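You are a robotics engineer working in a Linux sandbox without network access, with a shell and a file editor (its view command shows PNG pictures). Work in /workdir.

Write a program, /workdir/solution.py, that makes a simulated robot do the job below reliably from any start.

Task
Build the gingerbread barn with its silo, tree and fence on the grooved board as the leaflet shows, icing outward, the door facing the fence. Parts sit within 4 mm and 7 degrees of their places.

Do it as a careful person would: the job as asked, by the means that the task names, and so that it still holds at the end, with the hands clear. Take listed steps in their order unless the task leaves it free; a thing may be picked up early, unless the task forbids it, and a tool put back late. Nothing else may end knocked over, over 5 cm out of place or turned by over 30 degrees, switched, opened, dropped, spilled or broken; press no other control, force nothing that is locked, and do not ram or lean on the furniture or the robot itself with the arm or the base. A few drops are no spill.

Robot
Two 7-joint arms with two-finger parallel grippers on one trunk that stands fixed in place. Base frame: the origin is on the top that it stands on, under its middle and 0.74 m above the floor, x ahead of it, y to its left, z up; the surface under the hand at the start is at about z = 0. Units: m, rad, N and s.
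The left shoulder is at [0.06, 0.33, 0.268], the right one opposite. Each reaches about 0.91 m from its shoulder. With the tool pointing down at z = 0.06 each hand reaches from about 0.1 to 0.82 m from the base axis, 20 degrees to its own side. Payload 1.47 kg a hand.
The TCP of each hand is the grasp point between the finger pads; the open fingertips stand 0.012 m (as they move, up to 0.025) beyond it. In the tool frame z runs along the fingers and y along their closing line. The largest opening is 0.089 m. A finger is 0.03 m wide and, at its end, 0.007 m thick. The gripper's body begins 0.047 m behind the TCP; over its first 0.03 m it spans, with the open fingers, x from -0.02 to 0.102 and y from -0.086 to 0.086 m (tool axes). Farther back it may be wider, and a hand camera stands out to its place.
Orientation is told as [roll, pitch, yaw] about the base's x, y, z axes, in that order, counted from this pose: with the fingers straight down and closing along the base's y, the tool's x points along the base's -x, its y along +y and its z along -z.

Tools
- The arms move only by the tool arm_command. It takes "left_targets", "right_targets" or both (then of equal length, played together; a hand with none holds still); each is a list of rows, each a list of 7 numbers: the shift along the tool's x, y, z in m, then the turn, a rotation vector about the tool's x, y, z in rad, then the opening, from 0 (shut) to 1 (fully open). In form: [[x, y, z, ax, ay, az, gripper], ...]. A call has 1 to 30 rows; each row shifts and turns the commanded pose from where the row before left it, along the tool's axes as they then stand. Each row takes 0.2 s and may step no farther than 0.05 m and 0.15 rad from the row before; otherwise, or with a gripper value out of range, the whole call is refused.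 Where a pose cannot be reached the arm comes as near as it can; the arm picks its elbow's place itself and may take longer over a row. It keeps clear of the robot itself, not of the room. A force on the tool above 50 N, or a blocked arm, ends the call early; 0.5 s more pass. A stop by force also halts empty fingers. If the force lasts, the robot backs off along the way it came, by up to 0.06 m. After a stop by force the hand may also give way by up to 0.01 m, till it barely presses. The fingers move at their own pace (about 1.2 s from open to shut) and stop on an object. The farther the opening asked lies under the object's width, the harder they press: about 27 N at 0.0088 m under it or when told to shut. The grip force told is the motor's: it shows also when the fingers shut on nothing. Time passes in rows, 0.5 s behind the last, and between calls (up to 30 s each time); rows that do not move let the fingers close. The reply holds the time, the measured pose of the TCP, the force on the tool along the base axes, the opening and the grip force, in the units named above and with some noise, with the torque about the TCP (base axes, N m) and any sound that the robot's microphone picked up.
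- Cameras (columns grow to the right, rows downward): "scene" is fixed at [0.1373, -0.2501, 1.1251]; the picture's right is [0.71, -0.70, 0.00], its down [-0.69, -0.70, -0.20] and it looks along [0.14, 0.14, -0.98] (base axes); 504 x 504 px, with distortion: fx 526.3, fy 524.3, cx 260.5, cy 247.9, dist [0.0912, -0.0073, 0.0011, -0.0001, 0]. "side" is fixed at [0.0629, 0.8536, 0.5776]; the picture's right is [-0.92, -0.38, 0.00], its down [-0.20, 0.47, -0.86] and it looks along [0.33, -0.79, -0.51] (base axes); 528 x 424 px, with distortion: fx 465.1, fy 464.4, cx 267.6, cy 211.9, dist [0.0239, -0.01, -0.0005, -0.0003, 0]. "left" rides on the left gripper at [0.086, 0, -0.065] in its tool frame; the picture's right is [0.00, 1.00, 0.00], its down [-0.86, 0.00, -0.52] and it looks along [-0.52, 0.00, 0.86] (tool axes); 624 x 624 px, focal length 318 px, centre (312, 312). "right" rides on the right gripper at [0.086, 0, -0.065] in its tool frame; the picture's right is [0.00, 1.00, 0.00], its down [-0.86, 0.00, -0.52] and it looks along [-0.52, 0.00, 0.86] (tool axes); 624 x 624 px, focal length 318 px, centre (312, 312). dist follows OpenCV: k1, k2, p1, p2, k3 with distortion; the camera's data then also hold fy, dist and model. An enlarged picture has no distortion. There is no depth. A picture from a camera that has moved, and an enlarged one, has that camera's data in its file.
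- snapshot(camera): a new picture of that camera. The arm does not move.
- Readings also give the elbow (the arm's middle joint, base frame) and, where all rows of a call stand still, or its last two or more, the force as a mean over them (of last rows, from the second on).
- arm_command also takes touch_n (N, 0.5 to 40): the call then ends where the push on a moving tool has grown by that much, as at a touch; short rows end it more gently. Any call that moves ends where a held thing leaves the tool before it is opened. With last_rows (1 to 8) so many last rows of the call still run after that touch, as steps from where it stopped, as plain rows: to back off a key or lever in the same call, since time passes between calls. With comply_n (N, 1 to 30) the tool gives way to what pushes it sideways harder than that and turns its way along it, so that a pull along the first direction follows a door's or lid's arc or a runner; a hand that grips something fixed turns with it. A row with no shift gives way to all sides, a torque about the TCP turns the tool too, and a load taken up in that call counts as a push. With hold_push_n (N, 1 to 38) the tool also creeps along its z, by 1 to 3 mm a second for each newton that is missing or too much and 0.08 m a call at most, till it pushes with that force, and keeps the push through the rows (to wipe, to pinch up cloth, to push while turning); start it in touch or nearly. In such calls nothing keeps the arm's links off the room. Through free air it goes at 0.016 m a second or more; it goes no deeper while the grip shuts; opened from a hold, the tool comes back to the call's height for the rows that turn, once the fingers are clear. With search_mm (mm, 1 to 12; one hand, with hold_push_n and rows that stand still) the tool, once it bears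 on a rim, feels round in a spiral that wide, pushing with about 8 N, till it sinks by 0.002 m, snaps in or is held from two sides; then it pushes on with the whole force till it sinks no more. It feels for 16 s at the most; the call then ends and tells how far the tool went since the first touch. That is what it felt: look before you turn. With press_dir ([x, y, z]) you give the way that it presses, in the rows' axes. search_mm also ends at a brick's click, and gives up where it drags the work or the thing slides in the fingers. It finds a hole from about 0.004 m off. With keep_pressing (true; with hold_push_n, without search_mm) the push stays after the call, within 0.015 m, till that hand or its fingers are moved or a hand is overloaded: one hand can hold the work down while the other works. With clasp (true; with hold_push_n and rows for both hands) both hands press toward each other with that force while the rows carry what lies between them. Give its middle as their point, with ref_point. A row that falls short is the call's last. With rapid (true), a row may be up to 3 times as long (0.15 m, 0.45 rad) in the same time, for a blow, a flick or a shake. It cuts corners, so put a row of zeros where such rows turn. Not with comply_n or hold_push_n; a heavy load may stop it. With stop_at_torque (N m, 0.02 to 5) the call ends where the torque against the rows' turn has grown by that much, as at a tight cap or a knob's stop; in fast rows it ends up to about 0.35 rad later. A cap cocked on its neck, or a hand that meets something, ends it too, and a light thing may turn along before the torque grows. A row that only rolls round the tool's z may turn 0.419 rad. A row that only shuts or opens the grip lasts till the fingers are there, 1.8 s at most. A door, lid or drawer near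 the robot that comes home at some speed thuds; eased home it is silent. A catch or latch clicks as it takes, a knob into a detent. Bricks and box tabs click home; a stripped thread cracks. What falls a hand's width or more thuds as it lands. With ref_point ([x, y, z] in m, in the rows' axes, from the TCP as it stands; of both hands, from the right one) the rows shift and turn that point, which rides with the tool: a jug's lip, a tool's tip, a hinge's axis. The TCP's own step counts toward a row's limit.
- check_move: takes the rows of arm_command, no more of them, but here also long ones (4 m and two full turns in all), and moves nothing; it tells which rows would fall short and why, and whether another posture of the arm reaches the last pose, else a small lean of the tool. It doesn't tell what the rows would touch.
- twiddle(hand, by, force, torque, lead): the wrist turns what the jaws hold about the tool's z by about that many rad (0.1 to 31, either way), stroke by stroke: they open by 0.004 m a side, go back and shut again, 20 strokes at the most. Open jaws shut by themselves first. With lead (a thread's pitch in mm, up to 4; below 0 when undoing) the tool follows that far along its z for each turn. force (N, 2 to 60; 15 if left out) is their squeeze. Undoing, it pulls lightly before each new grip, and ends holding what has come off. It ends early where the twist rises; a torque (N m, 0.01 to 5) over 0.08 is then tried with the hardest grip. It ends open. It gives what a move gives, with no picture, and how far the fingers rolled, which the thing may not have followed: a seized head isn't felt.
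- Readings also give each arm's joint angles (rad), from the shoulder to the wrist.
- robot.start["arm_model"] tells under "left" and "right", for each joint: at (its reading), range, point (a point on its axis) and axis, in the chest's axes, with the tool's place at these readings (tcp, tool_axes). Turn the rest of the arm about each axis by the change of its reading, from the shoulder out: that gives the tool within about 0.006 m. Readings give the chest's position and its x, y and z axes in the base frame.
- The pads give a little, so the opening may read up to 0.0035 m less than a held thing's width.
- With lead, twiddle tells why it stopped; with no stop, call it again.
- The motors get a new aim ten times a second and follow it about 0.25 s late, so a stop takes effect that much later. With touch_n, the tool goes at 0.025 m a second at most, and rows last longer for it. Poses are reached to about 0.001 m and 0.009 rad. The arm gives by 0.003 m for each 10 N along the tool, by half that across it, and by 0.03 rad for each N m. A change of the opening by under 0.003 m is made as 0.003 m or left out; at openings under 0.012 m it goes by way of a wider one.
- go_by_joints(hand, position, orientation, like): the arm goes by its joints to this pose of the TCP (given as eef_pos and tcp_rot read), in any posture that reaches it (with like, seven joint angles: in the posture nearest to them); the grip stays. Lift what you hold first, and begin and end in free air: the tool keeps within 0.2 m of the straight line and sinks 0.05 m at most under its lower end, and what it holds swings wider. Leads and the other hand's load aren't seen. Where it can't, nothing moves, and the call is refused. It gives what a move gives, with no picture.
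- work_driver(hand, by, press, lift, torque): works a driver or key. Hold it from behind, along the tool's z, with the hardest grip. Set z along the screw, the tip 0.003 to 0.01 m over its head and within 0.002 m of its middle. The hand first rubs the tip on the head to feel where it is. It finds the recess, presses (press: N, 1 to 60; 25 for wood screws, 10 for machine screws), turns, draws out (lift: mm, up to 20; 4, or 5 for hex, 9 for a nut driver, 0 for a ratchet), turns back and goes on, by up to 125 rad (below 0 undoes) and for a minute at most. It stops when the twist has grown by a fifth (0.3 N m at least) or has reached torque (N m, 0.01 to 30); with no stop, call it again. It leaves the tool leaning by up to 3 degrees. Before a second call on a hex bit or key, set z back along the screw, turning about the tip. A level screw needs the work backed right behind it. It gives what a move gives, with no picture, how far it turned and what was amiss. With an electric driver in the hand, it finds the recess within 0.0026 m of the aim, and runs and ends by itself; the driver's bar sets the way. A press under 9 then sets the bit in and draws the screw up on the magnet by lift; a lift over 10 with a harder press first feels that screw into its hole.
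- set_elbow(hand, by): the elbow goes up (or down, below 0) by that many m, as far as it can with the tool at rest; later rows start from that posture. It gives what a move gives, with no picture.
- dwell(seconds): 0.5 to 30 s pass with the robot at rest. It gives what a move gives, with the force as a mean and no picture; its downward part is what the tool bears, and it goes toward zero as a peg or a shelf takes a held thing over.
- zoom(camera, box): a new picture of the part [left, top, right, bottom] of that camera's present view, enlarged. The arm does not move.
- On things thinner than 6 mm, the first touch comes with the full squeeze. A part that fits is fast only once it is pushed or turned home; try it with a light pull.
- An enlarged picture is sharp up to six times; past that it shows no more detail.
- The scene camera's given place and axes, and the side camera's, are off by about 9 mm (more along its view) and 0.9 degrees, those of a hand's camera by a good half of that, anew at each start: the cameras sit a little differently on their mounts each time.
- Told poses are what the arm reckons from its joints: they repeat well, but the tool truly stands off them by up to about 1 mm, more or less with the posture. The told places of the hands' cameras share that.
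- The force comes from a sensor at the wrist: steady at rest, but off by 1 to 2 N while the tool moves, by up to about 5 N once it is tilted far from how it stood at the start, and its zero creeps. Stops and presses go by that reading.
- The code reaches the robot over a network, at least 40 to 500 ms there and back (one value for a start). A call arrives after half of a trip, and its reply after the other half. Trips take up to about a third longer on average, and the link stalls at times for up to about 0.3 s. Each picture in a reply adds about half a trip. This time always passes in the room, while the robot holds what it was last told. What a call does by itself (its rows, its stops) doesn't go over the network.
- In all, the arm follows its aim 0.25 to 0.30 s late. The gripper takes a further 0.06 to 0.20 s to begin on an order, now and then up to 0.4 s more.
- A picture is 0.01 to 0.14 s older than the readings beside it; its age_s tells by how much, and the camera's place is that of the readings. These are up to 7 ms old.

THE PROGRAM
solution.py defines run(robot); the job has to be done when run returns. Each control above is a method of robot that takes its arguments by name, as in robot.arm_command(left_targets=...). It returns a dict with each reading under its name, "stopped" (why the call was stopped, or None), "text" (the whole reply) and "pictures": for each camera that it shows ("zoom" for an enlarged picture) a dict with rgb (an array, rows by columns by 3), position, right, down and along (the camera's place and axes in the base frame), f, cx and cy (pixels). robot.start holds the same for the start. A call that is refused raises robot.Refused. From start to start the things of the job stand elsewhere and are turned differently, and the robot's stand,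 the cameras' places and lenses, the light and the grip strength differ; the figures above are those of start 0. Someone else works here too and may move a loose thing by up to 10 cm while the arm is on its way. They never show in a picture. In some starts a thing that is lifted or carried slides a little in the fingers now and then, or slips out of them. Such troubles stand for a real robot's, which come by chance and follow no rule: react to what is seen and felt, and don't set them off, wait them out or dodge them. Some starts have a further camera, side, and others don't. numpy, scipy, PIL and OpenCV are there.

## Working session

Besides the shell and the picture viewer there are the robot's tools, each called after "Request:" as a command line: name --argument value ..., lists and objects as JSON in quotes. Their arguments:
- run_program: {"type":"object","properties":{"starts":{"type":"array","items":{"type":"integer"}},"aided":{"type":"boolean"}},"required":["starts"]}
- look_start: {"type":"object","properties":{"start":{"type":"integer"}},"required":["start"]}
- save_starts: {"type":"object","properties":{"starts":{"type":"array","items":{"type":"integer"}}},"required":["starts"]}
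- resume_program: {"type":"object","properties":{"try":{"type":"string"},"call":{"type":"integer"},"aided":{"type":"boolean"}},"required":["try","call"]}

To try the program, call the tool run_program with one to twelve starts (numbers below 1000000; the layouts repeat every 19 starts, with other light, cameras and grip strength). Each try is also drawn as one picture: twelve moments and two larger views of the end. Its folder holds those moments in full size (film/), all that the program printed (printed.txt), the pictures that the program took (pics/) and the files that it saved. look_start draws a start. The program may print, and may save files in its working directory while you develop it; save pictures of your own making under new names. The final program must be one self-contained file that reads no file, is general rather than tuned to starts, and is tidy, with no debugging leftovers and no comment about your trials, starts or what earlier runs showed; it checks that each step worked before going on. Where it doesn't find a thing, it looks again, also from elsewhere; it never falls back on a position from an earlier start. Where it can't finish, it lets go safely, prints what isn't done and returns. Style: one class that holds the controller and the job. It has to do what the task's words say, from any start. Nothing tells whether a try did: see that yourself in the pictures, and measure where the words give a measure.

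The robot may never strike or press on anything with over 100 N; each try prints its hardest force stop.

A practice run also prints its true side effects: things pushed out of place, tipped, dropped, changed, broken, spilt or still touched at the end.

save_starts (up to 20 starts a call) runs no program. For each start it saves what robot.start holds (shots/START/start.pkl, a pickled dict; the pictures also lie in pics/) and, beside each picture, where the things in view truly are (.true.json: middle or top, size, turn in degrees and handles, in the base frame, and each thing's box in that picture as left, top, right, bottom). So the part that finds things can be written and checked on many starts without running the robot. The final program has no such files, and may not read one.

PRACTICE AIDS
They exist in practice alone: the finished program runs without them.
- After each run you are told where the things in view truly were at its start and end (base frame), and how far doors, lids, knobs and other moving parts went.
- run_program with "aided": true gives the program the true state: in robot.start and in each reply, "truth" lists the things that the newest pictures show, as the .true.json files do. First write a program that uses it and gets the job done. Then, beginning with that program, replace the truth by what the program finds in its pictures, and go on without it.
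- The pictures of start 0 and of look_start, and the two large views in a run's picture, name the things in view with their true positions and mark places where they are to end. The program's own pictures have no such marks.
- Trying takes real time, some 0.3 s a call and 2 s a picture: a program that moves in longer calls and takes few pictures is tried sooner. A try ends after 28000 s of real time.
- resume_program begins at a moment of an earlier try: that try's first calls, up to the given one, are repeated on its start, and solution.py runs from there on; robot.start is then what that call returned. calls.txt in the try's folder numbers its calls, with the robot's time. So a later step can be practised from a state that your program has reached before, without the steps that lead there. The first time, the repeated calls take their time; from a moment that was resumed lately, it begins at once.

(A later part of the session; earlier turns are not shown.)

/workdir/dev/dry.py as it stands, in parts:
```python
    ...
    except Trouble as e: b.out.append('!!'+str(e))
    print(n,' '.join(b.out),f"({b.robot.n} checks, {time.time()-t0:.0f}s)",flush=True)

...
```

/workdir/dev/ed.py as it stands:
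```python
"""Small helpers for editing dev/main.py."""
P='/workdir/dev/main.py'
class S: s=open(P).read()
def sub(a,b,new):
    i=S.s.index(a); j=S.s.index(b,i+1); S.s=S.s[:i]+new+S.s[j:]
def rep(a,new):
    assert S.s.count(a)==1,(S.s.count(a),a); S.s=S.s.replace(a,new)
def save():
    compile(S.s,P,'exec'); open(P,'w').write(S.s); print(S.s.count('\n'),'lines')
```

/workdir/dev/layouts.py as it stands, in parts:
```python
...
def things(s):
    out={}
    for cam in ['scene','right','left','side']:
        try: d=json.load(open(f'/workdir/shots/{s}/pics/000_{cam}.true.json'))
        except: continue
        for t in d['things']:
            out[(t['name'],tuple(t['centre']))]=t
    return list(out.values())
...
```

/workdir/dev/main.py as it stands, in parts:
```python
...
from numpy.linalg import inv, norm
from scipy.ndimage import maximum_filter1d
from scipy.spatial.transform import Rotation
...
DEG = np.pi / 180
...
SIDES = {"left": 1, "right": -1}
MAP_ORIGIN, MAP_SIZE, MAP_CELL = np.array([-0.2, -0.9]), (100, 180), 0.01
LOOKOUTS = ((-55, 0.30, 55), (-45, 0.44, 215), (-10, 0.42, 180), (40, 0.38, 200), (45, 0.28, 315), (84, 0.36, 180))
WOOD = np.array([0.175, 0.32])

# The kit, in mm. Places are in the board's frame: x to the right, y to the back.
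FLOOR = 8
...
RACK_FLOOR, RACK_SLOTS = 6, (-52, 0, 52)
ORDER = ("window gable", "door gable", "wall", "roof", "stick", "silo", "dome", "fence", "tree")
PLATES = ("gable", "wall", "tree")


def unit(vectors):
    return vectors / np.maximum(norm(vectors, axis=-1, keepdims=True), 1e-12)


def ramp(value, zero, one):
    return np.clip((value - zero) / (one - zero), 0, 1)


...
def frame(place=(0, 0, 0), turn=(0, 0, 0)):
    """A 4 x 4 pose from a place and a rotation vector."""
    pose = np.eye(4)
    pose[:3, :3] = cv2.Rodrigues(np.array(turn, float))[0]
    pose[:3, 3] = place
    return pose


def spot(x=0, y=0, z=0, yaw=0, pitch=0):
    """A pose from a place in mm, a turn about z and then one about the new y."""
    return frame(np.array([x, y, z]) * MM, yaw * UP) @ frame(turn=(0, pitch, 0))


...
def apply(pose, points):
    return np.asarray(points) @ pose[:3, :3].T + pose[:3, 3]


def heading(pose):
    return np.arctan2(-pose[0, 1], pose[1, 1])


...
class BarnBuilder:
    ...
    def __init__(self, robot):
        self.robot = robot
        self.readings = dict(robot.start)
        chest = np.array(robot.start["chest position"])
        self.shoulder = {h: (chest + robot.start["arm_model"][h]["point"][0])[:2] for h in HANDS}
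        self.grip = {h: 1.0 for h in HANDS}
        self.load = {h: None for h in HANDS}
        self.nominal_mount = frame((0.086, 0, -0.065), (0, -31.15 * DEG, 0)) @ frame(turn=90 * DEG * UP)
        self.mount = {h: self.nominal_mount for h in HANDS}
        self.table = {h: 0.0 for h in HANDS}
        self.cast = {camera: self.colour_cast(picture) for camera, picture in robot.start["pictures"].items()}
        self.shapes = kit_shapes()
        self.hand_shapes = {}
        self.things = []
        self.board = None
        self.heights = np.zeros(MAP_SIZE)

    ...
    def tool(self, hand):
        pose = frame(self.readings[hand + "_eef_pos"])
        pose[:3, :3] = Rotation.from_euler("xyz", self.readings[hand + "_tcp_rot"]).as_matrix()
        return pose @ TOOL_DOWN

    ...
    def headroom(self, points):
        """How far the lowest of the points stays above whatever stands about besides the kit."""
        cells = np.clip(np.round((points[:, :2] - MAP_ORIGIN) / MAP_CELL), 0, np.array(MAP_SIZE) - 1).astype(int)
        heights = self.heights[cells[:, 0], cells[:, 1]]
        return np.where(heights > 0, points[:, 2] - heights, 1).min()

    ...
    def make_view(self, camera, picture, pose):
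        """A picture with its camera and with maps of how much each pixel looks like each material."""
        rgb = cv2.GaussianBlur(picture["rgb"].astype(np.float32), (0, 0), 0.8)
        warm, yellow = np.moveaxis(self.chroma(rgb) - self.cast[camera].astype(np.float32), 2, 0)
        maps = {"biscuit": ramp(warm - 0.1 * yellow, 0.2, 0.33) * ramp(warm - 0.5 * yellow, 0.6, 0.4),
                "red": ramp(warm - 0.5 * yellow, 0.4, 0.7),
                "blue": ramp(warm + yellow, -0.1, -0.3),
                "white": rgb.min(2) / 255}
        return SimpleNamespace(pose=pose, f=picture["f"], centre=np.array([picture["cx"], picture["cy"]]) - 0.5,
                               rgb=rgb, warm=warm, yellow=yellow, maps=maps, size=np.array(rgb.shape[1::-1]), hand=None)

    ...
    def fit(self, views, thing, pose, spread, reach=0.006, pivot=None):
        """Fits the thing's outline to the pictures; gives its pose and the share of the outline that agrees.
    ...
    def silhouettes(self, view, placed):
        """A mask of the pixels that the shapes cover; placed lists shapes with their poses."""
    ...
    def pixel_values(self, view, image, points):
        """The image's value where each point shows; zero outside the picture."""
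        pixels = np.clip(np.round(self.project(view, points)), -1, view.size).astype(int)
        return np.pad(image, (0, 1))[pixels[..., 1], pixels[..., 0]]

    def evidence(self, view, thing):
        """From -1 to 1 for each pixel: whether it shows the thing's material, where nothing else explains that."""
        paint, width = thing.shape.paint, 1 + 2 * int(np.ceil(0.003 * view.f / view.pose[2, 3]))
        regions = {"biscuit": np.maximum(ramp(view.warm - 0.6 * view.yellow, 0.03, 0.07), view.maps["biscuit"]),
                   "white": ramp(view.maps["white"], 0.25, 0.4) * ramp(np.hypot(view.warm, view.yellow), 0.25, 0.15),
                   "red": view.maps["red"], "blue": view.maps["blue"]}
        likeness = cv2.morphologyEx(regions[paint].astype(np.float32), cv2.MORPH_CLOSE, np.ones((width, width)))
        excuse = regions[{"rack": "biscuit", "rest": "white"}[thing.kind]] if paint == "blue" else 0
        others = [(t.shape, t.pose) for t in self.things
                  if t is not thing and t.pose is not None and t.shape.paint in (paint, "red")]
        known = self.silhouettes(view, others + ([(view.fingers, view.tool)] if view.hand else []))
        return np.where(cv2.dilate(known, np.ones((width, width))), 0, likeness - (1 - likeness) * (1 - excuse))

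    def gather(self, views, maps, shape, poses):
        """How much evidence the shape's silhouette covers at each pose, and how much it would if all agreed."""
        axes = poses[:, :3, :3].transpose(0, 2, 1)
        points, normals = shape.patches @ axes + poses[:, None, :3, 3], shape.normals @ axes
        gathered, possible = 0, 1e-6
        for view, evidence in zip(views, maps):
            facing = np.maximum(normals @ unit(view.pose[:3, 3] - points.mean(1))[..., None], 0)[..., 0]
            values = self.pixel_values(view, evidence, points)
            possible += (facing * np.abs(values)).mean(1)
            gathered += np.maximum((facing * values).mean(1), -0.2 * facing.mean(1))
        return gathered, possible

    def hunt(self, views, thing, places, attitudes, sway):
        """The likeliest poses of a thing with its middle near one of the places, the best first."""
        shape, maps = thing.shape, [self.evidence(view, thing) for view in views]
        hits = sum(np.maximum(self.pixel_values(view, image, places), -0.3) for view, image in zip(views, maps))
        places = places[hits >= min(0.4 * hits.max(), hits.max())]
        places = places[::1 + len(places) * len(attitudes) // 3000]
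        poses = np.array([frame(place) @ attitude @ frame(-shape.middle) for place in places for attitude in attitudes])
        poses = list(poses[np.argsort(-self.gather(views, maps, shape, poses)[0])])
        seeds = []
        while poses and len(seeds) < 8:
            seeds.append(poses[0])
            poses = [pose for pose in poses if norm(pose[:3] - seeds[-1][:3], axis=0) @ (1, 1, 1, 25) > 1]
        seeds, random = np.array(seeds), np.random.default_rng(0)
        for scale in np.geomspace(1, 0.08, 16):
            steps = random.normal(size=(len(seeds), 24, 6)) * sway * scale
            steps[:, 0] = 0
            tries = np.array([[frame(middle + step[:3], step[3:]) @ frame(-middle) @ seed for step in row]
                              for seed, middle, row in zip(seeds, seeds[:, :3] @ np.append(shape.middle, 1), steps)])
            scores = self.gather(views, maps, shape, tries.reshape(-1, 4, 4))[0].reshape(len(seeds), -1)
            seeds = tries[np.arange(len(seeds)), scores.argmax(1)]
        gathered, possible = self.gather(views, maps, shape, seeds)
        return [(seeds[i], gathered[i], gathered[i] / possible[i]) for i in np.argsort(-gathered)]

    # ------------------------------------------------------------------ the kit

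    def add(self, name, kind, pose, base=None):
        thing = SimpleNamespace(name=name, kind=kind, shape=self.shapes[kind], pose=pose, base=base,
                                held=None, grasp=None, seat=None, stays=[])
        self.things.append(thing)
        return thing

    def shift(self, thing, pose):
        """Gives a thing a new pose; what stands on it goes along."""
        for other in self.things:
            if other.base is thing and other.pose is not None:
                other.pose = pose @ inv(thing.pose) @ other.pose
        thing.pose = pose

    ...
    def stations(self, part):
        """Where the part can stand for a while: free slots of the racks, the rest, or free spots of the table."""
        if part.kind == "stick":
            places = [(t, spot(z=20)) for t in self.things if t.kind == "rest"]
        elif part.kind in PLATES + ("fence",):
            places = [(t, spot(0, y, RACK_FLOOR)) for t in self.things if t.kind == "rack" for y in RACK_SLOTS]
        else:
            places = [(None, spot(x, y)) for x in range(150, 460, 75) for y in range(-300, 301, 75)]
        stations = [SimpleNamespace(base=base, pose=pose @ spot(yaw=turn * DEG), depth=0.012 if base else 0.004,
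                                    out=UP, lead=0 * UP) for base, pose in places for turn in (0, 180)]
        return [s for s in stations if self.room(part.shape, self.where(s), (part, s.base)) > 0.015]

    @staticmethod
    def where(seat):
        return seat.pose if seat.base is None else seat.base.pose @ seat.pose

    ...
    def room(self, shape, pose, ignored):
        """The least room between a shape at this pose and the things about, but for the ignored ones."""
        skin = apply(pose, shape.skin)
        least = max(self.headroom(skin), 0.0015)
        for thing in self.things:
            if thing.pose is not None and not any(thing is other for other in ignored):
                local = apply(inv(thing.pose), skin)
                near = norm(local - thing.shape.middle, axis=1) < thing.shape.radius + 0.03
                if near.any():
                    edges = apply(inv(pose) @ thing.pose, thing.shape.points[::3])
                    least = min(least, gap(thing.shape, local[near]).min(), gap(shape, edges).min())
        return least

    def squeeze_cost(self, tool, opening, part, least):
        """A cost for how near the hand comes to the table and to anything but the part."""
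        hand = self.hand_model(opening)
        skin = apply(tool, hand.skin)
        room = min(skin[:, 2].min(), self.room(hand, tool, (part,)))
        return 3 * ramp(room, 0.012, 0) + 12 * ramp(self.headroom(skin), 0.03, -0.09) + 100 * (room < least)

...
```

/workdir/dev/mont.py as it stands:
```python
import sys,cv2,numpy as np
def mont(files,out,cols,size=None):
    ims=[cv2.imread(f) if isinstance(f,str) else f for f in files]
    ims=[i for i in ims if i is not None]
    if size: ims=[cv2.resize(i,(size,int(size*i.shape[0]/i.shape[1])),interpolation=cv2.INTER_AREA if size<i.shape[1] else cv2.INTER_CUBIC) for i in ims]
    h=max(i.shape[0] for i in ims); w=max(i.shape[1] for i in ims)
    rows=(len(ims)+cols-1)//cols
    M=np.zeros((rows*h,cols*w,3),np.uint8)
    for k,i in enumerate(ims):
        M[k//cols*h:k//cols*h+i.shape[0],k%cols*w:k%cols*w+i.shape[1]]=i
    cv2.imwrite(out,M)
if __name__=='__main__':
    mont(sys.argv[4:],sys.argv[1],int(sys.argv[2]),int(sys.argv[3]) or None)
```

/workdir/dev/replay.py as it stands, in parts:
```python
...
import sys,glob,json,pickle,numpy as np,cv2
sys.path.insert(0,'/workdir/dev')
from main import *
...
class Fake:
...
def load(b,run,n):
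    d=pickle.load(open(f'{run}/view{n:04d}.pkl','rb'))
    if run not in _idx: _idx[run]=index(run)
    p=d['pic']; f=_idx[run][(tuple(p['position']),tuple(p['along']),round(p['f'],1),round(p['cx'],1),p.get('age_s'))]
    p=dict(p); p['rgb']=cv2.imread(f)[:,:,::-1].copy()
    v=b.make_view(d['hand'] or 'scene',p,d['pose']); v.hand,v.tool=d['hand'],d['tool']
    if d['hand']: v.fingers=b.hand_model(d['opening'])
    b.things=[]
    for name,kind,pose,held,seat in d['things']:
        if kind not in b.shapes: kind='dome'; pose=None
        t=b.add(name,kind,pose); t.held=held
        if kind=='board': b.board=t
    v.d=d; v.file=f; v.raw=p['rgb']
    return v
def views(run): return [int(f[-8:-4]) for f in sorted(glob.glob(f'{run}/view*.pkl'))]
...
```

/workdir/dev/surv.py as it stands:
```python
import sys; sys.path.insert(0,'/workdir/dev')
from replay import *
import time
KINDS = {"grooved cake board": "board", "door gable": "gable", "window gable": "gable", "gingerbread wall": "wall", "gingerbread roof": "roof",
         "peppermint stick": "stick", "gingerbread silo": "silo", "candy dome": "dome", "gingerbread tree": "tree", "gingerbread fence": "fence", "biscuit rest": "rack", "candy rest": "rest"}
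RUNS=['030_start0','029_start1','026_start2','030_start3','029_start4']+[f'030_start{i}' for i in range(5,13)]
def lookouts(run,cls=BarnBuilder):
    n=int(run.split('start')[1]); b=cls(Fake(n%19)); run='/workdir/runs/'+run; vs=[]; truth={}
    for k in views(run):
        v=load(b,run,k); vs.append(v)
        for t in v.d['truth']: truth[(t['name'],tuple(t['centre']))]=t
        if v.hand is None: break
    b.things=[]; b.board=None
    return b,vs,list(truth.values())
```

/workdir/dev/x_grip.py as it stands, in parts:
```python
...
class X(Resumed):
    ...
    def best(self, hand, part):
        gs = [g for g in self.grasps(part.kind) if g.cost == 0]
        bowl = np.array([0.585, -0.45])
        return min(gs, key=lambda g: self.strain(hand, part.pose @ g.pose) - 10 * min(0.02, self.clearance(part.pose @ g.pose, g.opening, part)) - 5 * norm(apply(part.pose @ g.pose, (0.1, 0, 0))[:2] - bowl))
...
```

```bash
cd /workdir/dev && cp main.py main_v2.py && cat > /tmp/e.py <<'E'
import sys; sys.path.insert(0,'/workdir/dev')
from ed import *
rep('''MAP_ORIGIN, MAP_SIZE, MAP_CELL = np.array([-0.2, -0.9]), (100, 180), 0.01
LOOKOUTS = ((-55, 0.30, 55), (-45, 0.44, 215), (-10, 0.42, 180), (40, 0.38, 200), (45, 0.28, 315), (84, 0.36, 180))
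''','''MAP_ORIGIN, MAP_SIZE, MAP_CELL = np.array([-0.2, -0.9]), (100, 180), 0.01
CELLS = np.moveaxis(np.indices(MAP_SIZE), 0, 2) * MAP_CELL + MAP_ORIGIN
LOOKOUTS = ((-55, 0.30, 55), (-68, 0.36, 325), (-45, 0.44, 215), (-10, 0.42, 180), (25, 0.40, 215), (30, 0.28, 325),
            (84, 0.36, 180))
''')
rep('''PLATES = ("gable", "wall", "tree")
''','''PLATES = ("gable", "wall", "tree")
HOLDERS = {"gable": "rack", "wall": "rack", "tree": "rack", "fence": "rack", "stick": "rest"}
KIT = ("board", "rack", "rack", "rest", "stick", "gable", "gable", "wall", "wall", "tree", "fence", "dome", "roof", "roof",
       "silo")
''')
sub('''    def hunt(self, views''','''    # ------------------------------------------------------------------ the kit''','''    def guesses(self, views, maps, shape, heights, attitudes):
        """Poses of a shape round about the places where the evidence for it is thickest."""
        cells = CELLS[norm(CELLS, axis=2) > (0.11 if shape.paint == "blue" else 0)]
        places = np.vstack([np.c_[cells, np.full(len(cells), height)] for height in heights])
        hits = sum(np.maximum(self.pixel_values(view, image, places), -0.3) for view, image in zip(views, maps))
        places = places[hits >= min(0.4 * hits.max(), hits.max())]
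        places = places[::1 + len(places) * len(attitudes) // 4000]
        return [frame(place) @ attitude @ frame(-shape.middle) for place in places for attitude in attitudes]

    def hunt(self, views, maps, shape, poses, sway):
        """Jiggles the likeliest of the poses toward more evidence; gives those that end well covered, the best first."""
        poses, seeds = [poses[i] for i in np.argsort(-self.gather(views, maps, shape, np.array(poses))[0])], []
        while poses and len(seeds) < 8:
            seeds.append(poses[0])
            poses = [pose for pose in poses if norm(pose[:3] - seeds[-1][:3], axis=0) @ (1, 1, 1, 25) > 1]
        seeds, random = np.array(seeds), np.random.default_rng(0)
        for scale in np.geomspace(1, 0.08, 16):
            steps = random.normal(size=(len(seeds), 24, 6)) * sway * scale
            steps[:, 0] = 0
            tries = np.array([[frame(middle + step[:3], step[3:]) @ frame(-middle) @ seed for step in row]
                              for seed, middle, row in zip(seeds, seeds[:, :3] @ np.append(shape.middle, 1), steps)])
            scores = self.gather(views, maps, shape, tries.reshape(-1, 4, 4))[0].reshape(len(seeds), -1)
            seeds = tries[np.arange(len(seeds)), scores.argmax(1)]
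        gathered, possible = self.gather(views, maps, shape, seeds)
        self.note("hunted", gathered.max(), (gathered / possible)[gathered.argmax()])
        return [seeds[i] for i in np.argsort(-gathered) if gathered[i] > max(0.45 * possible[i], 0.6 * gathered.max())]

    def clearest(self, views, maps, shape, pose, count):
        """The hands' views in which a shape at this pose shows best."""
        merits = [bool(view.hand) * self.gather([view], [image], shape, pose[None])[0][0]
                  / norm(view.pose[:3, 3] - pose[:3, 3]) for view, image in zip(views, maps)]
        return [views[i] for i in np.argsort(merits)[::-1][:count]]

    def find(self, views, thing):
        """Looks for a thing that stands upright on the table or in its holder; tells whether its outline was found."""
        shape, maps = thing.shape, [self.evidence(view, thing) for view in views]
        if thing.kind in HOLDERS:
            homes = self.stations(thing)[::2]
            if not homes:
                return False
            merits = self.gather(views, maps, shape, np.array([self.where(home) for home in homes]))[0]
            candidates = [(self.where(homes[i]), homes[i].base) for i in np.argsort(-merits)]
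        else:
            poses = self.guesses(views, maps, shape, [shape.middle[2]], [spot(yaw=k * 30 * DEG) for k in range(6)])
            candidates = [(pose, None) for pose in self.hunt(views, maps, shape, poses, [0.008, 0.008, 0, 0, 0, 0.25])]
        for pose, base in candidates[:3]:
            chosen = self.clearest(views, maps, shape, pose, 1 if thing is self.board else 3)
            lean = 0.02 if thing.kind in PLATES else 0.002
            fits = [self.fit(chosen, thing, pose @ spot(yaw=turn), [0.01, 0.01, 0.0003, lean, 0.002, 0.1, 1e-4], 0.012)
                    for turn in ((0, np.pi) if thing is self.board else (0,))]
            pose, support = max(fits, key=lambda found: found[1])
            self.note("found", thing.name, [round(found[1], 2) for found in fits], pose[:3, 3], heading(pose) / DEG)
            if support > 0.4:
                thing.pose, thing.base = pose, base
                return True
        return False

    def carve(self, views):
        """Maps how high things other than the kit may stand: space is free where wood or the kit shows through it."""
        clear = []
        for view in views:
            wood = (np.abs(view.warm - WOOD[0]) < 0.07) & (np.abs(view.yellow - WOOD[1]) < 0.16)
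            kit = self.silhouettes(view, [(t.shape, t.pose) for t in self.things if t.pose is not None])
            mask = cv2.dilate(kit, np.ones((9, 9))) | wood
            clear.append(cv2.morphologyEx(cv2.morphologyEx(mask, cv2.MORPH_CLOSE, np.ones((3, 3))), cv2.MORPH_OPEN, np.ones((7, 7)))
                         * (1 - self.silhouettes(view, [(view.fingers, view.tool)] if view.hand else [])))
        solid = np.min([norm(CELLS - post, axis=2) for post in (*self.shoulder.values(), (0, 0))], axis=0) > 0.12
        self.heights = np.zeros(MAP_SIZE)
        for level, height in enumerate(np.arange(0.01, 0.35, 0.015)):
            points = np.dstack([CELLS, np.full(MAP_SIZE, height)])
            solid &= sum(self.pixel_values(view, mask, points) for view, mask in zip(views, clear)) < 1 + (level < 8)
            if level == 0:
                solid = binary_opening(solid, np.ones((4, 4)))
            self.heights[solid] = height + 0.015
            solid = binary_dilation(solid) if level < 6 else solid

''')
rep("from scipy.ndimage import maximum_filter1d","from scipy.ndimage import binary_dilation, binary_opening, maximum_filter1d")
rep('''        self.things = []
        self.board = None
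''','''        self.things = [SimpleNamespace(name=kind, kind=kind, shape=self.shapes[kind], pose=None, base=None, seat=None,
                                       held=None, taken=None, grasp=None, stays=[]) for kind in KIT]
        self.board = self.things[0]
''')
sub('''    def add(self, name''','''    def shift(self''','')
rep('''for t in self.things if t.kind == "rest"]''','''for t in self.things if t.kind == "rest" and t.pose is not None]''')
rep('''            places = [(t, spot(0, y, RACK_FLOOR)) for t in self.things if t.kind == "rack" for y in RACK_SLOTS]''','''            places = [(t, spot(0, y, RACK_FLOOR)) for t in self.things for y in RACK_SLOTS
                      if t.kind == "rack" and t.pose is not None]''')
rep('''        least = max(self.headroom(skin), 0.0015)
''','''        least = 1
''')
rep('''        room = min(skin[:, 2].min(), self.room(hand, tool, (part,)))
''','''        room = min(skin[:, 2].min(), self.room(hand, tool, (part,)), max(self.headroom(skin), 0.0015))
''')
rep('''        return [s for s in stations if self.room(part.shape, self.where(s), (part, s.base)) > 0.015]''','''        return [s for s in stations if self.room(part.shape, self.where(s), (part, s.base)) > 0.015
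                and (s.base or self.headroom(apply(s.pose, part.shape.skin)) > 0.015)]''')
save()
E
python3 /tmp/e.py
python3 - <<'E'
s=open('/workdir/dev/replay.py').read()
s=s.replace("""        t=b.add(name,kind,pose); t.held=held
""","""        t=SimpleNamespace(name=name,kind=kind,shape=b.shapes[kind],pose=pose,base=None,seat=None,held=held,stays=[]); b.things.append(t)
""")
open('/workdir/dev/replay.py','w').write(s)
s=open('/workdir/dev/surv.py').read()
s=s.replace("    b.things=[]; b.board=None\n","    b.things=cls(Fake(n%19)).things; b.board=b.things[0]\n")
s+='''def mounts(run):
    run='/workdir/runs/'+run; return pickle.load(open(f'{run}/view{views(run)[-1]:04d}.pkl','rb'))['mount']
'''
open('/workdir/dev/surv.py','w').write(s)
E
cat > /tmp/t.py <<'E'
import sys; sys.path.insert(0,'/workdir/dev')
from surv import *
from mont import mont
class B(BarnBuilder):
    def note(self,*w): self.notes.append(w)
ims=[]
for run in RUNS[int(sys.argv[1]):int(sys.argv[2])]:
    b,vs,truth=lookouts(run,B); M=mounts(run); out=[]; t0=time.time()
    for th in b.things:
        b.notes=[]; ok=b.find(vs,th); kind=th.kind
        sup=[n[2] for n in b.notes if n[0]=='found']
        if not ok: out.append(f'{kind} FAIL {sup}'); continue
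        name={'rack':'wall','rest':'stick'}.get(kind,kind)
        c=[t for t in truth if KINDS.get(t['name'])==name]; t=min(c,key=lambda t:norm(t['centre'][:2]-th.pose[:2,3]))
        per=360 if kind=='board' else 180
        dy=(t['yaw']+90*(kind in('rest','stick') and 0)-heading(th.pose)/DEG+per/2)%per-per/2
        out.append(f"{kind[:4]} {norm(th.pose[:2,3]-t['centre'][:2])*1000:.0f}"+(f"/{dy:.0f}" if kind not in('dome','silo') and abs(dy)>1.5 else '')+" "+','.join(f'{x*100:.0f}' for s in sup for x in s))
        if kind=='board':
            for v in vs:
                if v.hand: v.pose=v.tool@M[v.hand]
    b.carve(vs)
    print(run[9:],' | '.join(out),f'{time.time()-t0:.0f}s',flush=True)
    im=cv2.applyColorMap((b.heights/0.37*255).astype(np.uint8)[::-1,::-1],cv2.COLORMAP_JET); im=cv2.resize(im,None,fx=3,fy=3,interpolation=0)
    for t in truth:
        x,y=((np.array(t['centre'][:2])-MAP_ORIGIN)/MAP_CELL+0.5)*3
        box=cv2.boxPoints(((540-y,300-x),(t['size'][1]*300,t['size'][0]*300),-t['yaw']))
        cv2.polylines(im,[box.astype(np.int32)],True,(255,255,255),1)
    cv2.putText(im,run[9:],(5,25),0,0.8,(255,255,255),2); ims.append(im)
mont(ims,sys.argv[3],3)
E
(python3 /tmp/t.py 0 6 /tmp/m.png > /tmp/a.txt 2>&1 &  python3 /tmp/t.py 6 12 /tmp/m2.png > /tmp/b.txt 2>&1; wait); cat /tmp/a.txt /tmp/b.txt
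```

```text
1103 lines
0 boar 6 32,66 | rack 1 57 | rack FAIL [] | rest FAIL [] | stick FAIL [] | gabl 1 95 | gable FAIL [[np.float64(0.33)], [np.float64(0.22)]] | wall 1 98 | wall FAIL [[np.float64(0.39)]] | tree 456 55 | fence FAIL [] | dome 0 95 | roof FAIL [[np.float64(0.39)], [np.float64(0.39)], [np.float64(0.39)]] | roof FAIL [[np.float64(0.39)], [np.float64(0.39)], [np.float64(0.39)]] | silo 2 64 11s
1 boar 5 73,34 | rack 1 51 | rack FAIL [] | rest FAIL [] | stick FAIL [] | gabl 0 85 | gable FAIL [[np.float64(0.12)], [np.float64(0.16)]] | wall 0 86 | wall FAIL [[np.float64(0.3)]] | tree 409/-16 50 | fence FAIL [] | dome 1 86 | roof 2 54 | roof FAIL [[np.float64(0.35)], [np.float64(0.35)], [np.float64(0.35)]] | silo 0 74 11s
2 boar 4 63,19 | rack FAIL [] | rack FAIL [] | rest FAIL [] | stick FAIL [] | gable FAIL [] | gable FAIL [] | wall FAIL [] | wall FAIL [] | tree FAIL [] | fence FAIL [] | dome 1 80 | roof 2 52 | roof FAIL [[np.float64(0.37)], [np.float64(0.37)], [np.float64(0.37)]] | silo FAIL [] 11s
3 boar 11 68,33 | rack 6 41 | rack 1 63 | rest FAIL [] | stick FAIL [] | gabl 2 78 | gabl 1 76 | wall 2 89 | wall 2 84 | tree 437/23 42 | fenc 440/-7 43 | dome 1 70 | roof 1 59 | roof FAIL [[np.float64(0.36)], [np.float64(0.36)], [np.float64(0.35)]] | silo 3 63 12s
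4 boar 4 57,32 | rack 1 49 | rack FAIL [] | rest FAIL [] | stick FAIL [] | gabl 3 82 | gable FAIL [[np.float64(0.16)], [np.float64(0.24)]] | wall 2 88 | wall FAIL [[np.float64(0.35)]] | tree FAIL [[np.float64(0.22)]] | fenc 1 77 | dome 0 74 | roof 2 43 | roof FAIL [[np.float64(0.39)], [np.float64(0.39)], [np.float64(0.39)]] | silo 3 44 11s
5 boar 11 20,57 | rack 1 62 | rack FAIL [] | rest FAIL [] | stick FAIL [] | gabl 1 75 | gable FAIL [[np.float64(0.21)], [np.float64(0.32)]] | wall 0 90 | wall FAIL [[np.float64(0.3)]] | tree FAIL [[np.float64(0.4)]] | fenc 1 75 | dome 1 83 | roof FAIL [[np.float64(0.38)], [np.float64(0.38)], [np.float64(0.38)]] | roof FAIL [[np.float64(0.38)], [np.float64(0.38)], [np.float64(0.38)]] | silo 1 60 12s
6 boar 4 70,34 | rack FAIL [] | rack FAIL [] | rest FAIL [] | stick FAIL [] | gable FAIL [] | gable FAIL [] | wall FAIL [] | wall FAIL [] | tree FAIL [] | fence FAIL [] | dome 1 75 | roof 3 60 | roof 2 50 | silo 2 65 10s
7 boar 3 72,34 | rack 1 60 | rack 0 56 | rest FAIL [] | stick FAIL [] | gabl 1 76 | gabl 1 79 | wall 0 92 | wall 0 87 | tree 451/6 44 | fenc 468/-5 52 | dome 1 85 | roof 1 54 | roof FAIL [[np.float64(0.34)], [np.float64(0.32)], [np.float64(0.3)]] | silo 1 64 11s
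8 boar 3 33,70 | rack 1 59 | rack 1 54 | rest FAIL [] | stick FAIL [] | gabl 0 78 | gabl 1 72 | wall 2 86 | wall 1 93 | tree 1/2 29,77 | fenc 1 53 | dome 2 99 | roof 1 53 | roof 2 46 | silo 1 61 11s
9 boar 5 32,60 | rack 2 53 | rack FAIL [] | rest FAIL [] | stick FAIL [] | gabl 1 83 | gable FAIL [[np.float64(0.16)], [np.float64(0.15)]] | wall 1 79 | wall FAIL [[np.float64(0.13)]] | tree 1 60 | fence FAIL [] | dome 1 86 | roof 3 48 | roof 3 43 | silo 3 64 11s
10 boar 5 33,70 | rack 1 60 | rack FAIL [] | rest FAIL [] | stick FAIL [] | gabl 0 77 | gable FAIL [[np.float64(0.28)], [np.float64(0.1)]] | wall 1 86 | wall FAIL [[np.float64(0.31)]] | tree 204/-46 41 | fence FAIL [] | dome 2 73 | roof FAIL [[np.float64(0.3)], [np.float64(0.3)], [np.float64(0.26)]] | roof FAIL [[np.float64(0.3)], [np.float64(0.3)], [np.float64(0.26)]] | silo 3 61 12s
11 boar 4 33,68 | rack 2 58 | rack FAIL [] | rest FAIL [] | stick FAIL [] | gabl 1 74 | gable FAIL [[np.float64(0.32)], [np.float64(0.39)]] | wall 1 90 | wall FAIL [[np.float64(0.38)]] | tree 485/-20 48 | fence FAIL [] | dome 2 83 | roof FAIL [[np.float64(0.34)], [np.float64(0.36)], [np.float64(0.36)]] | roof FAIL [[np.float64(0.34)], [np.float64(0.36)], [np.float64(0.36)]] | silo 2 55 12s
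```

```bash
cd /workdir/dev && cat > /tmp/t2.py <<'E'
import sys; sys.path.insert(0,'/workdir/dev')
from surv import *
from mont import mont
class B(BarnBuilder):
    def note(self,*w): print(*w)
run=RUNS[6]
b,vs,truth=lookouts(run,B); M=mounts(run)
for v in vs:
    if v.hand: v.pose=v.tool@M[v.hand]
b.find(vs,b.things[0]); b.find(vs,b.things[1])
ims=[]
for k in (0,1,2,6,7,12):
    v=vs[k]; e=b.evidence(v,b.things[1]); ims+= [v.raw[:,:,::-1], cv2.cvtColor(((e+1)*127).astype(np.uint8),cv2.COLOR_GRAY2BGR)]
mont(ims,'/tmp/m.png',4,440)
E
python3 /tmp/t2.py
```

```text
hunted 3.067606405241129 0.9326336514074899
found board [np.float64(0.7), np.float64(0.34)] [ 0.23  0.14 -0.  ] 84.37936921241112
hunted 0.6827591422493615 0.3322567840209983
```

View /tmp/m.png

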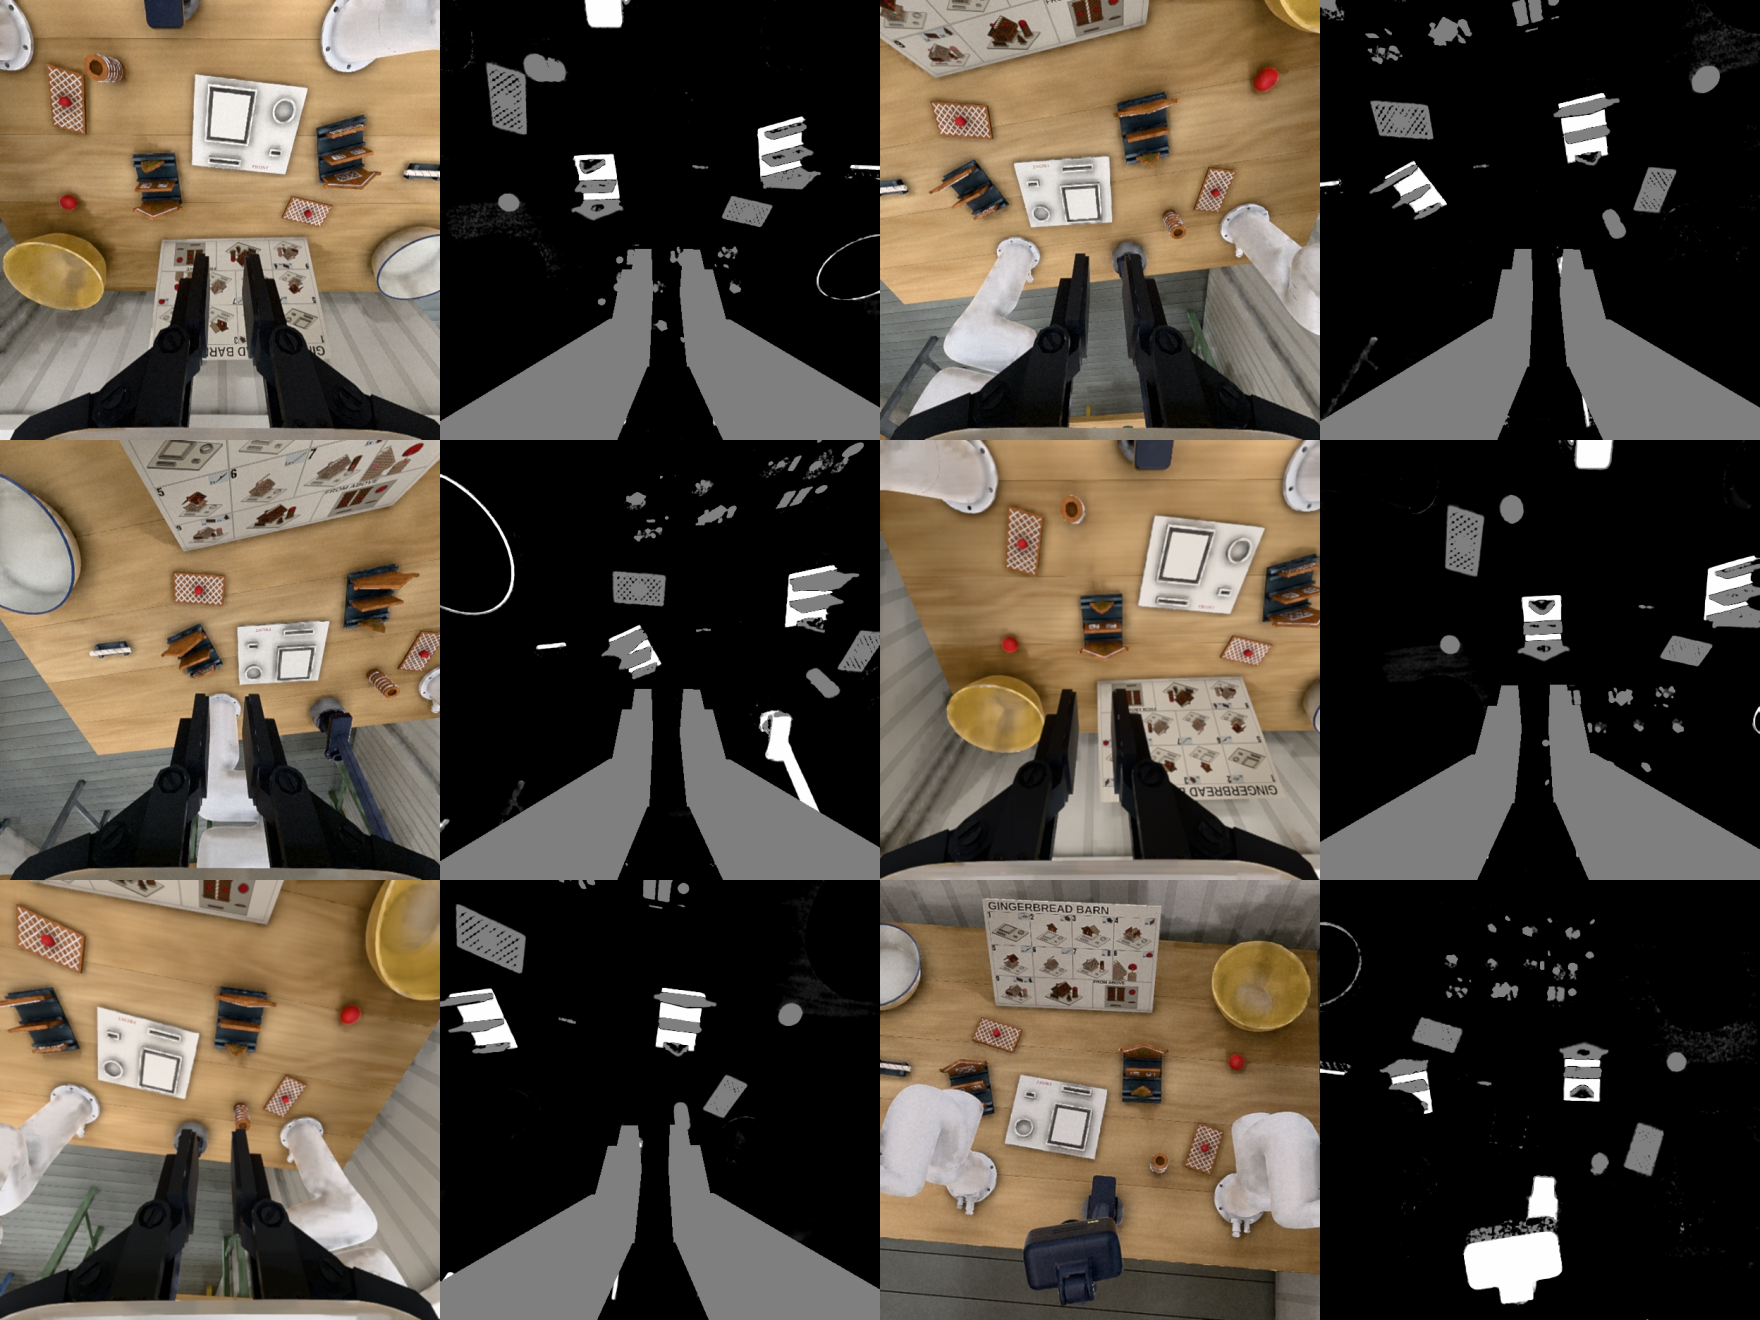

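```bash
cd /workdir/dev && cat > /tmp/e.py <<'E'
import sys; sys.path.insert(0,'/workdir/dev')
from ed import *
sub('''    def gather(self''','''    def guesses''','''    def gather(self, views, maps, shape, poses):
        """How much evidence the shape's silhouette covers at each pose; a view that is blocked counts little."""
        axes = poses[:, :3, :3].transpose(0, 2, 1)
        points, normals = shape.patches @ axes + poses[:, None, :3, 3], shape.normals @ axes
        gathered = 0
        for view, evidence in zip(views, maps):
            facing = np.maximum(normals @ unit(view.pose[:3, 3] - points.mean(1))[..., None], 0)[..., 0]
            gathered += np.maximum((facing * self.pixel_values(view, evidence, points)).mean(1), -0.1 * facing.mean(1))
        return gathered

''')
sub('''    def hunt(self, views''','''    def carve''','''    def hunt(self, views, maps, shape, poses, sway):
        """Jiggles the likeliest of the poses toward more evidence; gives those that end with the most, the best first."""
        poses, seeds = [poses[i] for i in np.argsort(-self.gather(views, maps, shape, np.array(poses)))], []
        while poses and len(seeds) < 8:
            seeds.append(poses[0])
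            poses = [pose for pose in poses if norm(pose[:3] - seeds[-1][:3], axis=0) @ (1, 1, 1, 25) > 1]
        seeds, random = np.array(seeds), np.random.default_rng(0)
        for scale in np.geomspace(1, 0.08, 16):
            steps = random.normal(size=(len(seeds), 24, 6)) * sway * scale
            steps[:, 0] = 0
            tries = np.array([[frame(middle + step[:3], step[3:]) @ frame(-middle) @ seed for step in row]
                              for seed, middle, row in zip(seeds, seeds[:, :3] @ np.append(shape.middle, 1), steps)])
            scores = self.gather(views, maps, shape, tries.reshape(-1, 4, 4)).reshape(len(seeds), -1)
            seeds, best = tries[np.arange(len(seeds)), scores.argmax(1)], scores.max(1)
        self.note("hunted", best.max())
        return [seeds[i] for i in np.argsort(-best) if best[i] > max(0.05, 0.6 * best.max())]

    def clearest(self, views, maps, shape, pose, count):
        """The hands' views in which a shape at this pose shows best."""
        merits = [bool(view.hand) * self.gather([view], [image], shape, pose[None])[0]
                  * view.f / norm(view.pose[:3, 3] - pose[:3, 3]) for view, image in zip(views, maps)]
        return [views[i] for i in np.argsort(merits)[::-1][:count]]

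    def find(self, views, thing):
        """Looks for a thing that stands upright on the table or in its holder; tells whether its outline was found."""
        shape, maps = thing.shape, [self.evidence(view, thing) for view in views]
        if thing.kind in HOLDERS:
            candidates = [(self.where(home), home.base) for home in self.stations(thing)[::2]]
        else:
            poses = self.guesses(views, maps, shape, [shape.middle[2]], [spot(yaw=k * 30 * DEG) for k in range(6)])
            poses = self.hunt(views, maps, shape, poses, [0.008, 0.008, 0, 0, 0, 0.25])[:3]
            candidates = [(pose @ spot(yaw=turn), None) for pose in poses for turn in (0, np.pi)[:1 + (thing is self.board)]]
        best, spread = 0.3, [0.01, 0.01, 0.0003, 0.02 if thing.kind in PLATES else 0.002, 0.002, 0.1, 1e-4]
        for pose, base in candidates:
            chosen = self.clearest(views, maps, shape, pose, 1 if thing is self.board else 2)
            pose, support = self.fit(chosen, thing, pose, spread, 0.004 if base else 0.012)
            self.note("found", thing.name, support, pose[:3, 3], heading(pose) / DEG)
            if support > best:
                best, thing.pose, thing.base = support, pose, base
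        return thing.pose is not None

''')
rep('''        regions = {"biscuit": np.maximum(ramp(view.warm - 0.6 * view.yellow, 0.03, 0.07), view.maps["biscuit"]),''','''        regions = {"biscuit": np.maximum.reduce([ramp(view.warm - 0.6 * view.yellow, 0.03, 0.07), view.maps["biscuit"],
                                                 view.maps["green"] * (thing.kind != "silo")]),''')
rep('''                "blue": ramp(warm + yellow, -0.1, -0.3),
''','''                "blue": ramp(warm + yellow, -0.1, -0.3),
                "green": ramp(warm, 0.05, -0.1) * ramp(yellow, 0.25, 0.45),
''')
save()
E
python3 /tmp/e.py; sed -i "s/','.join(f'{x\*100:.0f}' for s in sup for x in s)/','.join(f'{x*100:.0f}' for x in sorted(sup)[::-1][:3])/; s/FAIL {sup}/FAIL {np.round(sup,2)}/" /tmp/t.py
(python3 /tmp/t.py 0 6 /tmp/m.png > /tmp/a.txt 2>&1 &  python3 /tmp/t.py 6 12 /tmp/m2.png > /tmp/b.txt 2>&1; wait); cat /tmp/a.txt /tmp/b.txt
```

```text
1096 lines
0 boar 6 66,66,66 | rack 1 65,65,63 | rack 1 58,56,53 | rest 1 73,71,71 | stic 0 98 | gabl 1 95,76,30 | gabl 1 76,30,30 | wall 0 98,92,46 | wall 1 92,46,33 | tree 1 77,42 | fenc 1 65 | dome 0 100,100,100 | roof 3 39,38,38 | roof 1 67,67,67 | silo 3 67,67,66 11s
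1 boar 5 73,34,16 | rack 2 65,65,65 | rack 1 55,55,55 | rest 2 40,40,39 | stic 1 91 | gabl 1 82,81,31 | gabl 1 81,31,25 | wall 2 91,80,35 | wall 1 80,35,0 | tree 1 79,35 | fenc 2 57 | dome 1 90,88,88 | roof 1 51,51,50 | roof 1 35,35,35 | silo 1 78,77,66 11s
2 boar 4 63,19,14 | rack 3 35,35,35 | rack 0 63,63,61 | rest 3 54,39 | stic 2 95 | gabl 2 78,78,24 | gabl 0 78,24,18 | wall 2 88,77,57 | wall 1 77,57,20 | tree 1 66,14 | fenc 3 65 | dome 1 80,79,78 | roof 2 52,52,52 | roof 2 38,38,38 | silo FAIL [0.04 0.04 0.05] 11s
3 boar 11 68,68,18 | rack 2 66,61,49 | rack 1 66,66,66 | rest 1 88,88,72 | stic 0 94 | gabl 1 88,73,37 | gabl 2 73,37,24 | wall 2 92,87,33 | wall 1 87,33,17 | tree 0 68,58 | fenc 0 64 | dome FAIL [0. 0. 0.] | roof 1 64,63,63 | roof 2 38,38,38 | silo 2 64,63,62 12s
4 boar 4 57,57,37 | rack 1 50,50,50 | rack 1 56,56,56 | rest 1 68,63,63 | stic 1 97 | gabl 2 84,47,24 | gabl 2 47,24,21 | wall 1 78,71,36 | wall 1 71,36,7 | tree 1 80,38 | fenc 1 78 | dome 1 70,69,68 | roof 2 44,42,42 | roof 5 37,37,37 | silo 2 44,42,40 11s
5 boar 4 48,48,48 | rack 1 66,66,66 | rack 0 65,65,54 | rest 1 88,61 | stic 1 97 | gabl 0 89,72,34 | gabl 0 72,34,24 | wall 0 94,89,35 | wall 1 89,35,0 | tree 1/-2 66,35 | fenc 1 67 | dome 1 83,83,81 | roof 2 45,45,45 | roof 2 39,39,38 | silo 2 68,66,66 11s
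6 boar 4 70,70,34 | rack 1 70,70,70 | rack 1 55,55,55 | rest FAIL [0.13 0.13 0.17] | stick FAIL [] | gabl 1 89,67,42 | gabl 2 67,42,29 | wall 1 96,96,47 | wall 1 96,47,24 | tree 1/-2 65,48 | fenc 2/2 58 | dome 1 85,77,74 | roof 3 50,49,49 | roof 2 41,41,41 | silo 2 60,59,59 11s
7 boar 3 72,72,72 | rack 1 59,58,58 | rack 0 58,52,52 | rest 2 75,66,66 | stic 1 90 | gabl 1 83,80,28 | gabl 1 80,28,21 | wall 1 92,69,38 | wall 1 69,53,38 | tree 1/4 57,39 | fenc 1/4 45 | dome 1 91,90,84 | roof 2 63,63,62 | roof 4 32,32,32 | silo 2 56,54,48 11s
8 boar 3 70,70,70 | rack 1 64,64,64 | rack 1 59,59,59 | rest 1 65,64,64 | stic 0 95 | gabl 1 82,67,49 | gabl 1 67,49,26 | wall 1 91,87,64 | wall 3 87,64,21 | tree 1 77,31 | fenc 2 37 | dome 2 100,100,100 | roof 1 60,59,59 | roof 2 52,52,52 | silo 0 78,67,59 12s
9 boar 5 69,65,60 | rack 2 62,58,58 | rack 1 58,58,58 | rest FAIL [0.22 0.14 0.23] | stick FAIL [] | gabl 2 82,71,22 | gabl 2 71,22,20 | wall 1 94,72,17 | wall 3 72,17,10 | tree 399/-21 65,56 | fenc 411/23 37 | dome 1 100,99,80 | roof 2 52,51,51 | roof 4 40,39,34 | silo 3 70,66,64 12s
10 boar 1 72,72,72 | rack 1 58,58,58 | rack 1 64,64,64 | rest 2 83,59,59 | stic 2 95 | gabl 2 67,57,24 | gabl 2 57,24,17 | wall 1 88,78,31 | wall 1 78,27,19 | tree 0/2 66,41 | fenc 2/-2 51 | dome 3 86,77,75 | roof FAIL [0.26 0.26 0.26] | roof FAIL [0.26 0.26 0.26] | silo 2 66,61,56 12s
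11 boar 4 68,68,33 | rack 2 64,64,64 | rack 2 62,62,62 | rest 2 86,72,71 | stic 2 96 | gabl 1 66,60,36 | gabl 1 60,36,28 | wall 1 92,87,33 | wall 1 87,33,31 | tree 485/-22 66,65 | fenc 485/16 33 | dome 2 100,100,83 | roof 2/4 38,38,37 | roof 1 38,37,36 | silo 1 54,47,46 11s
```

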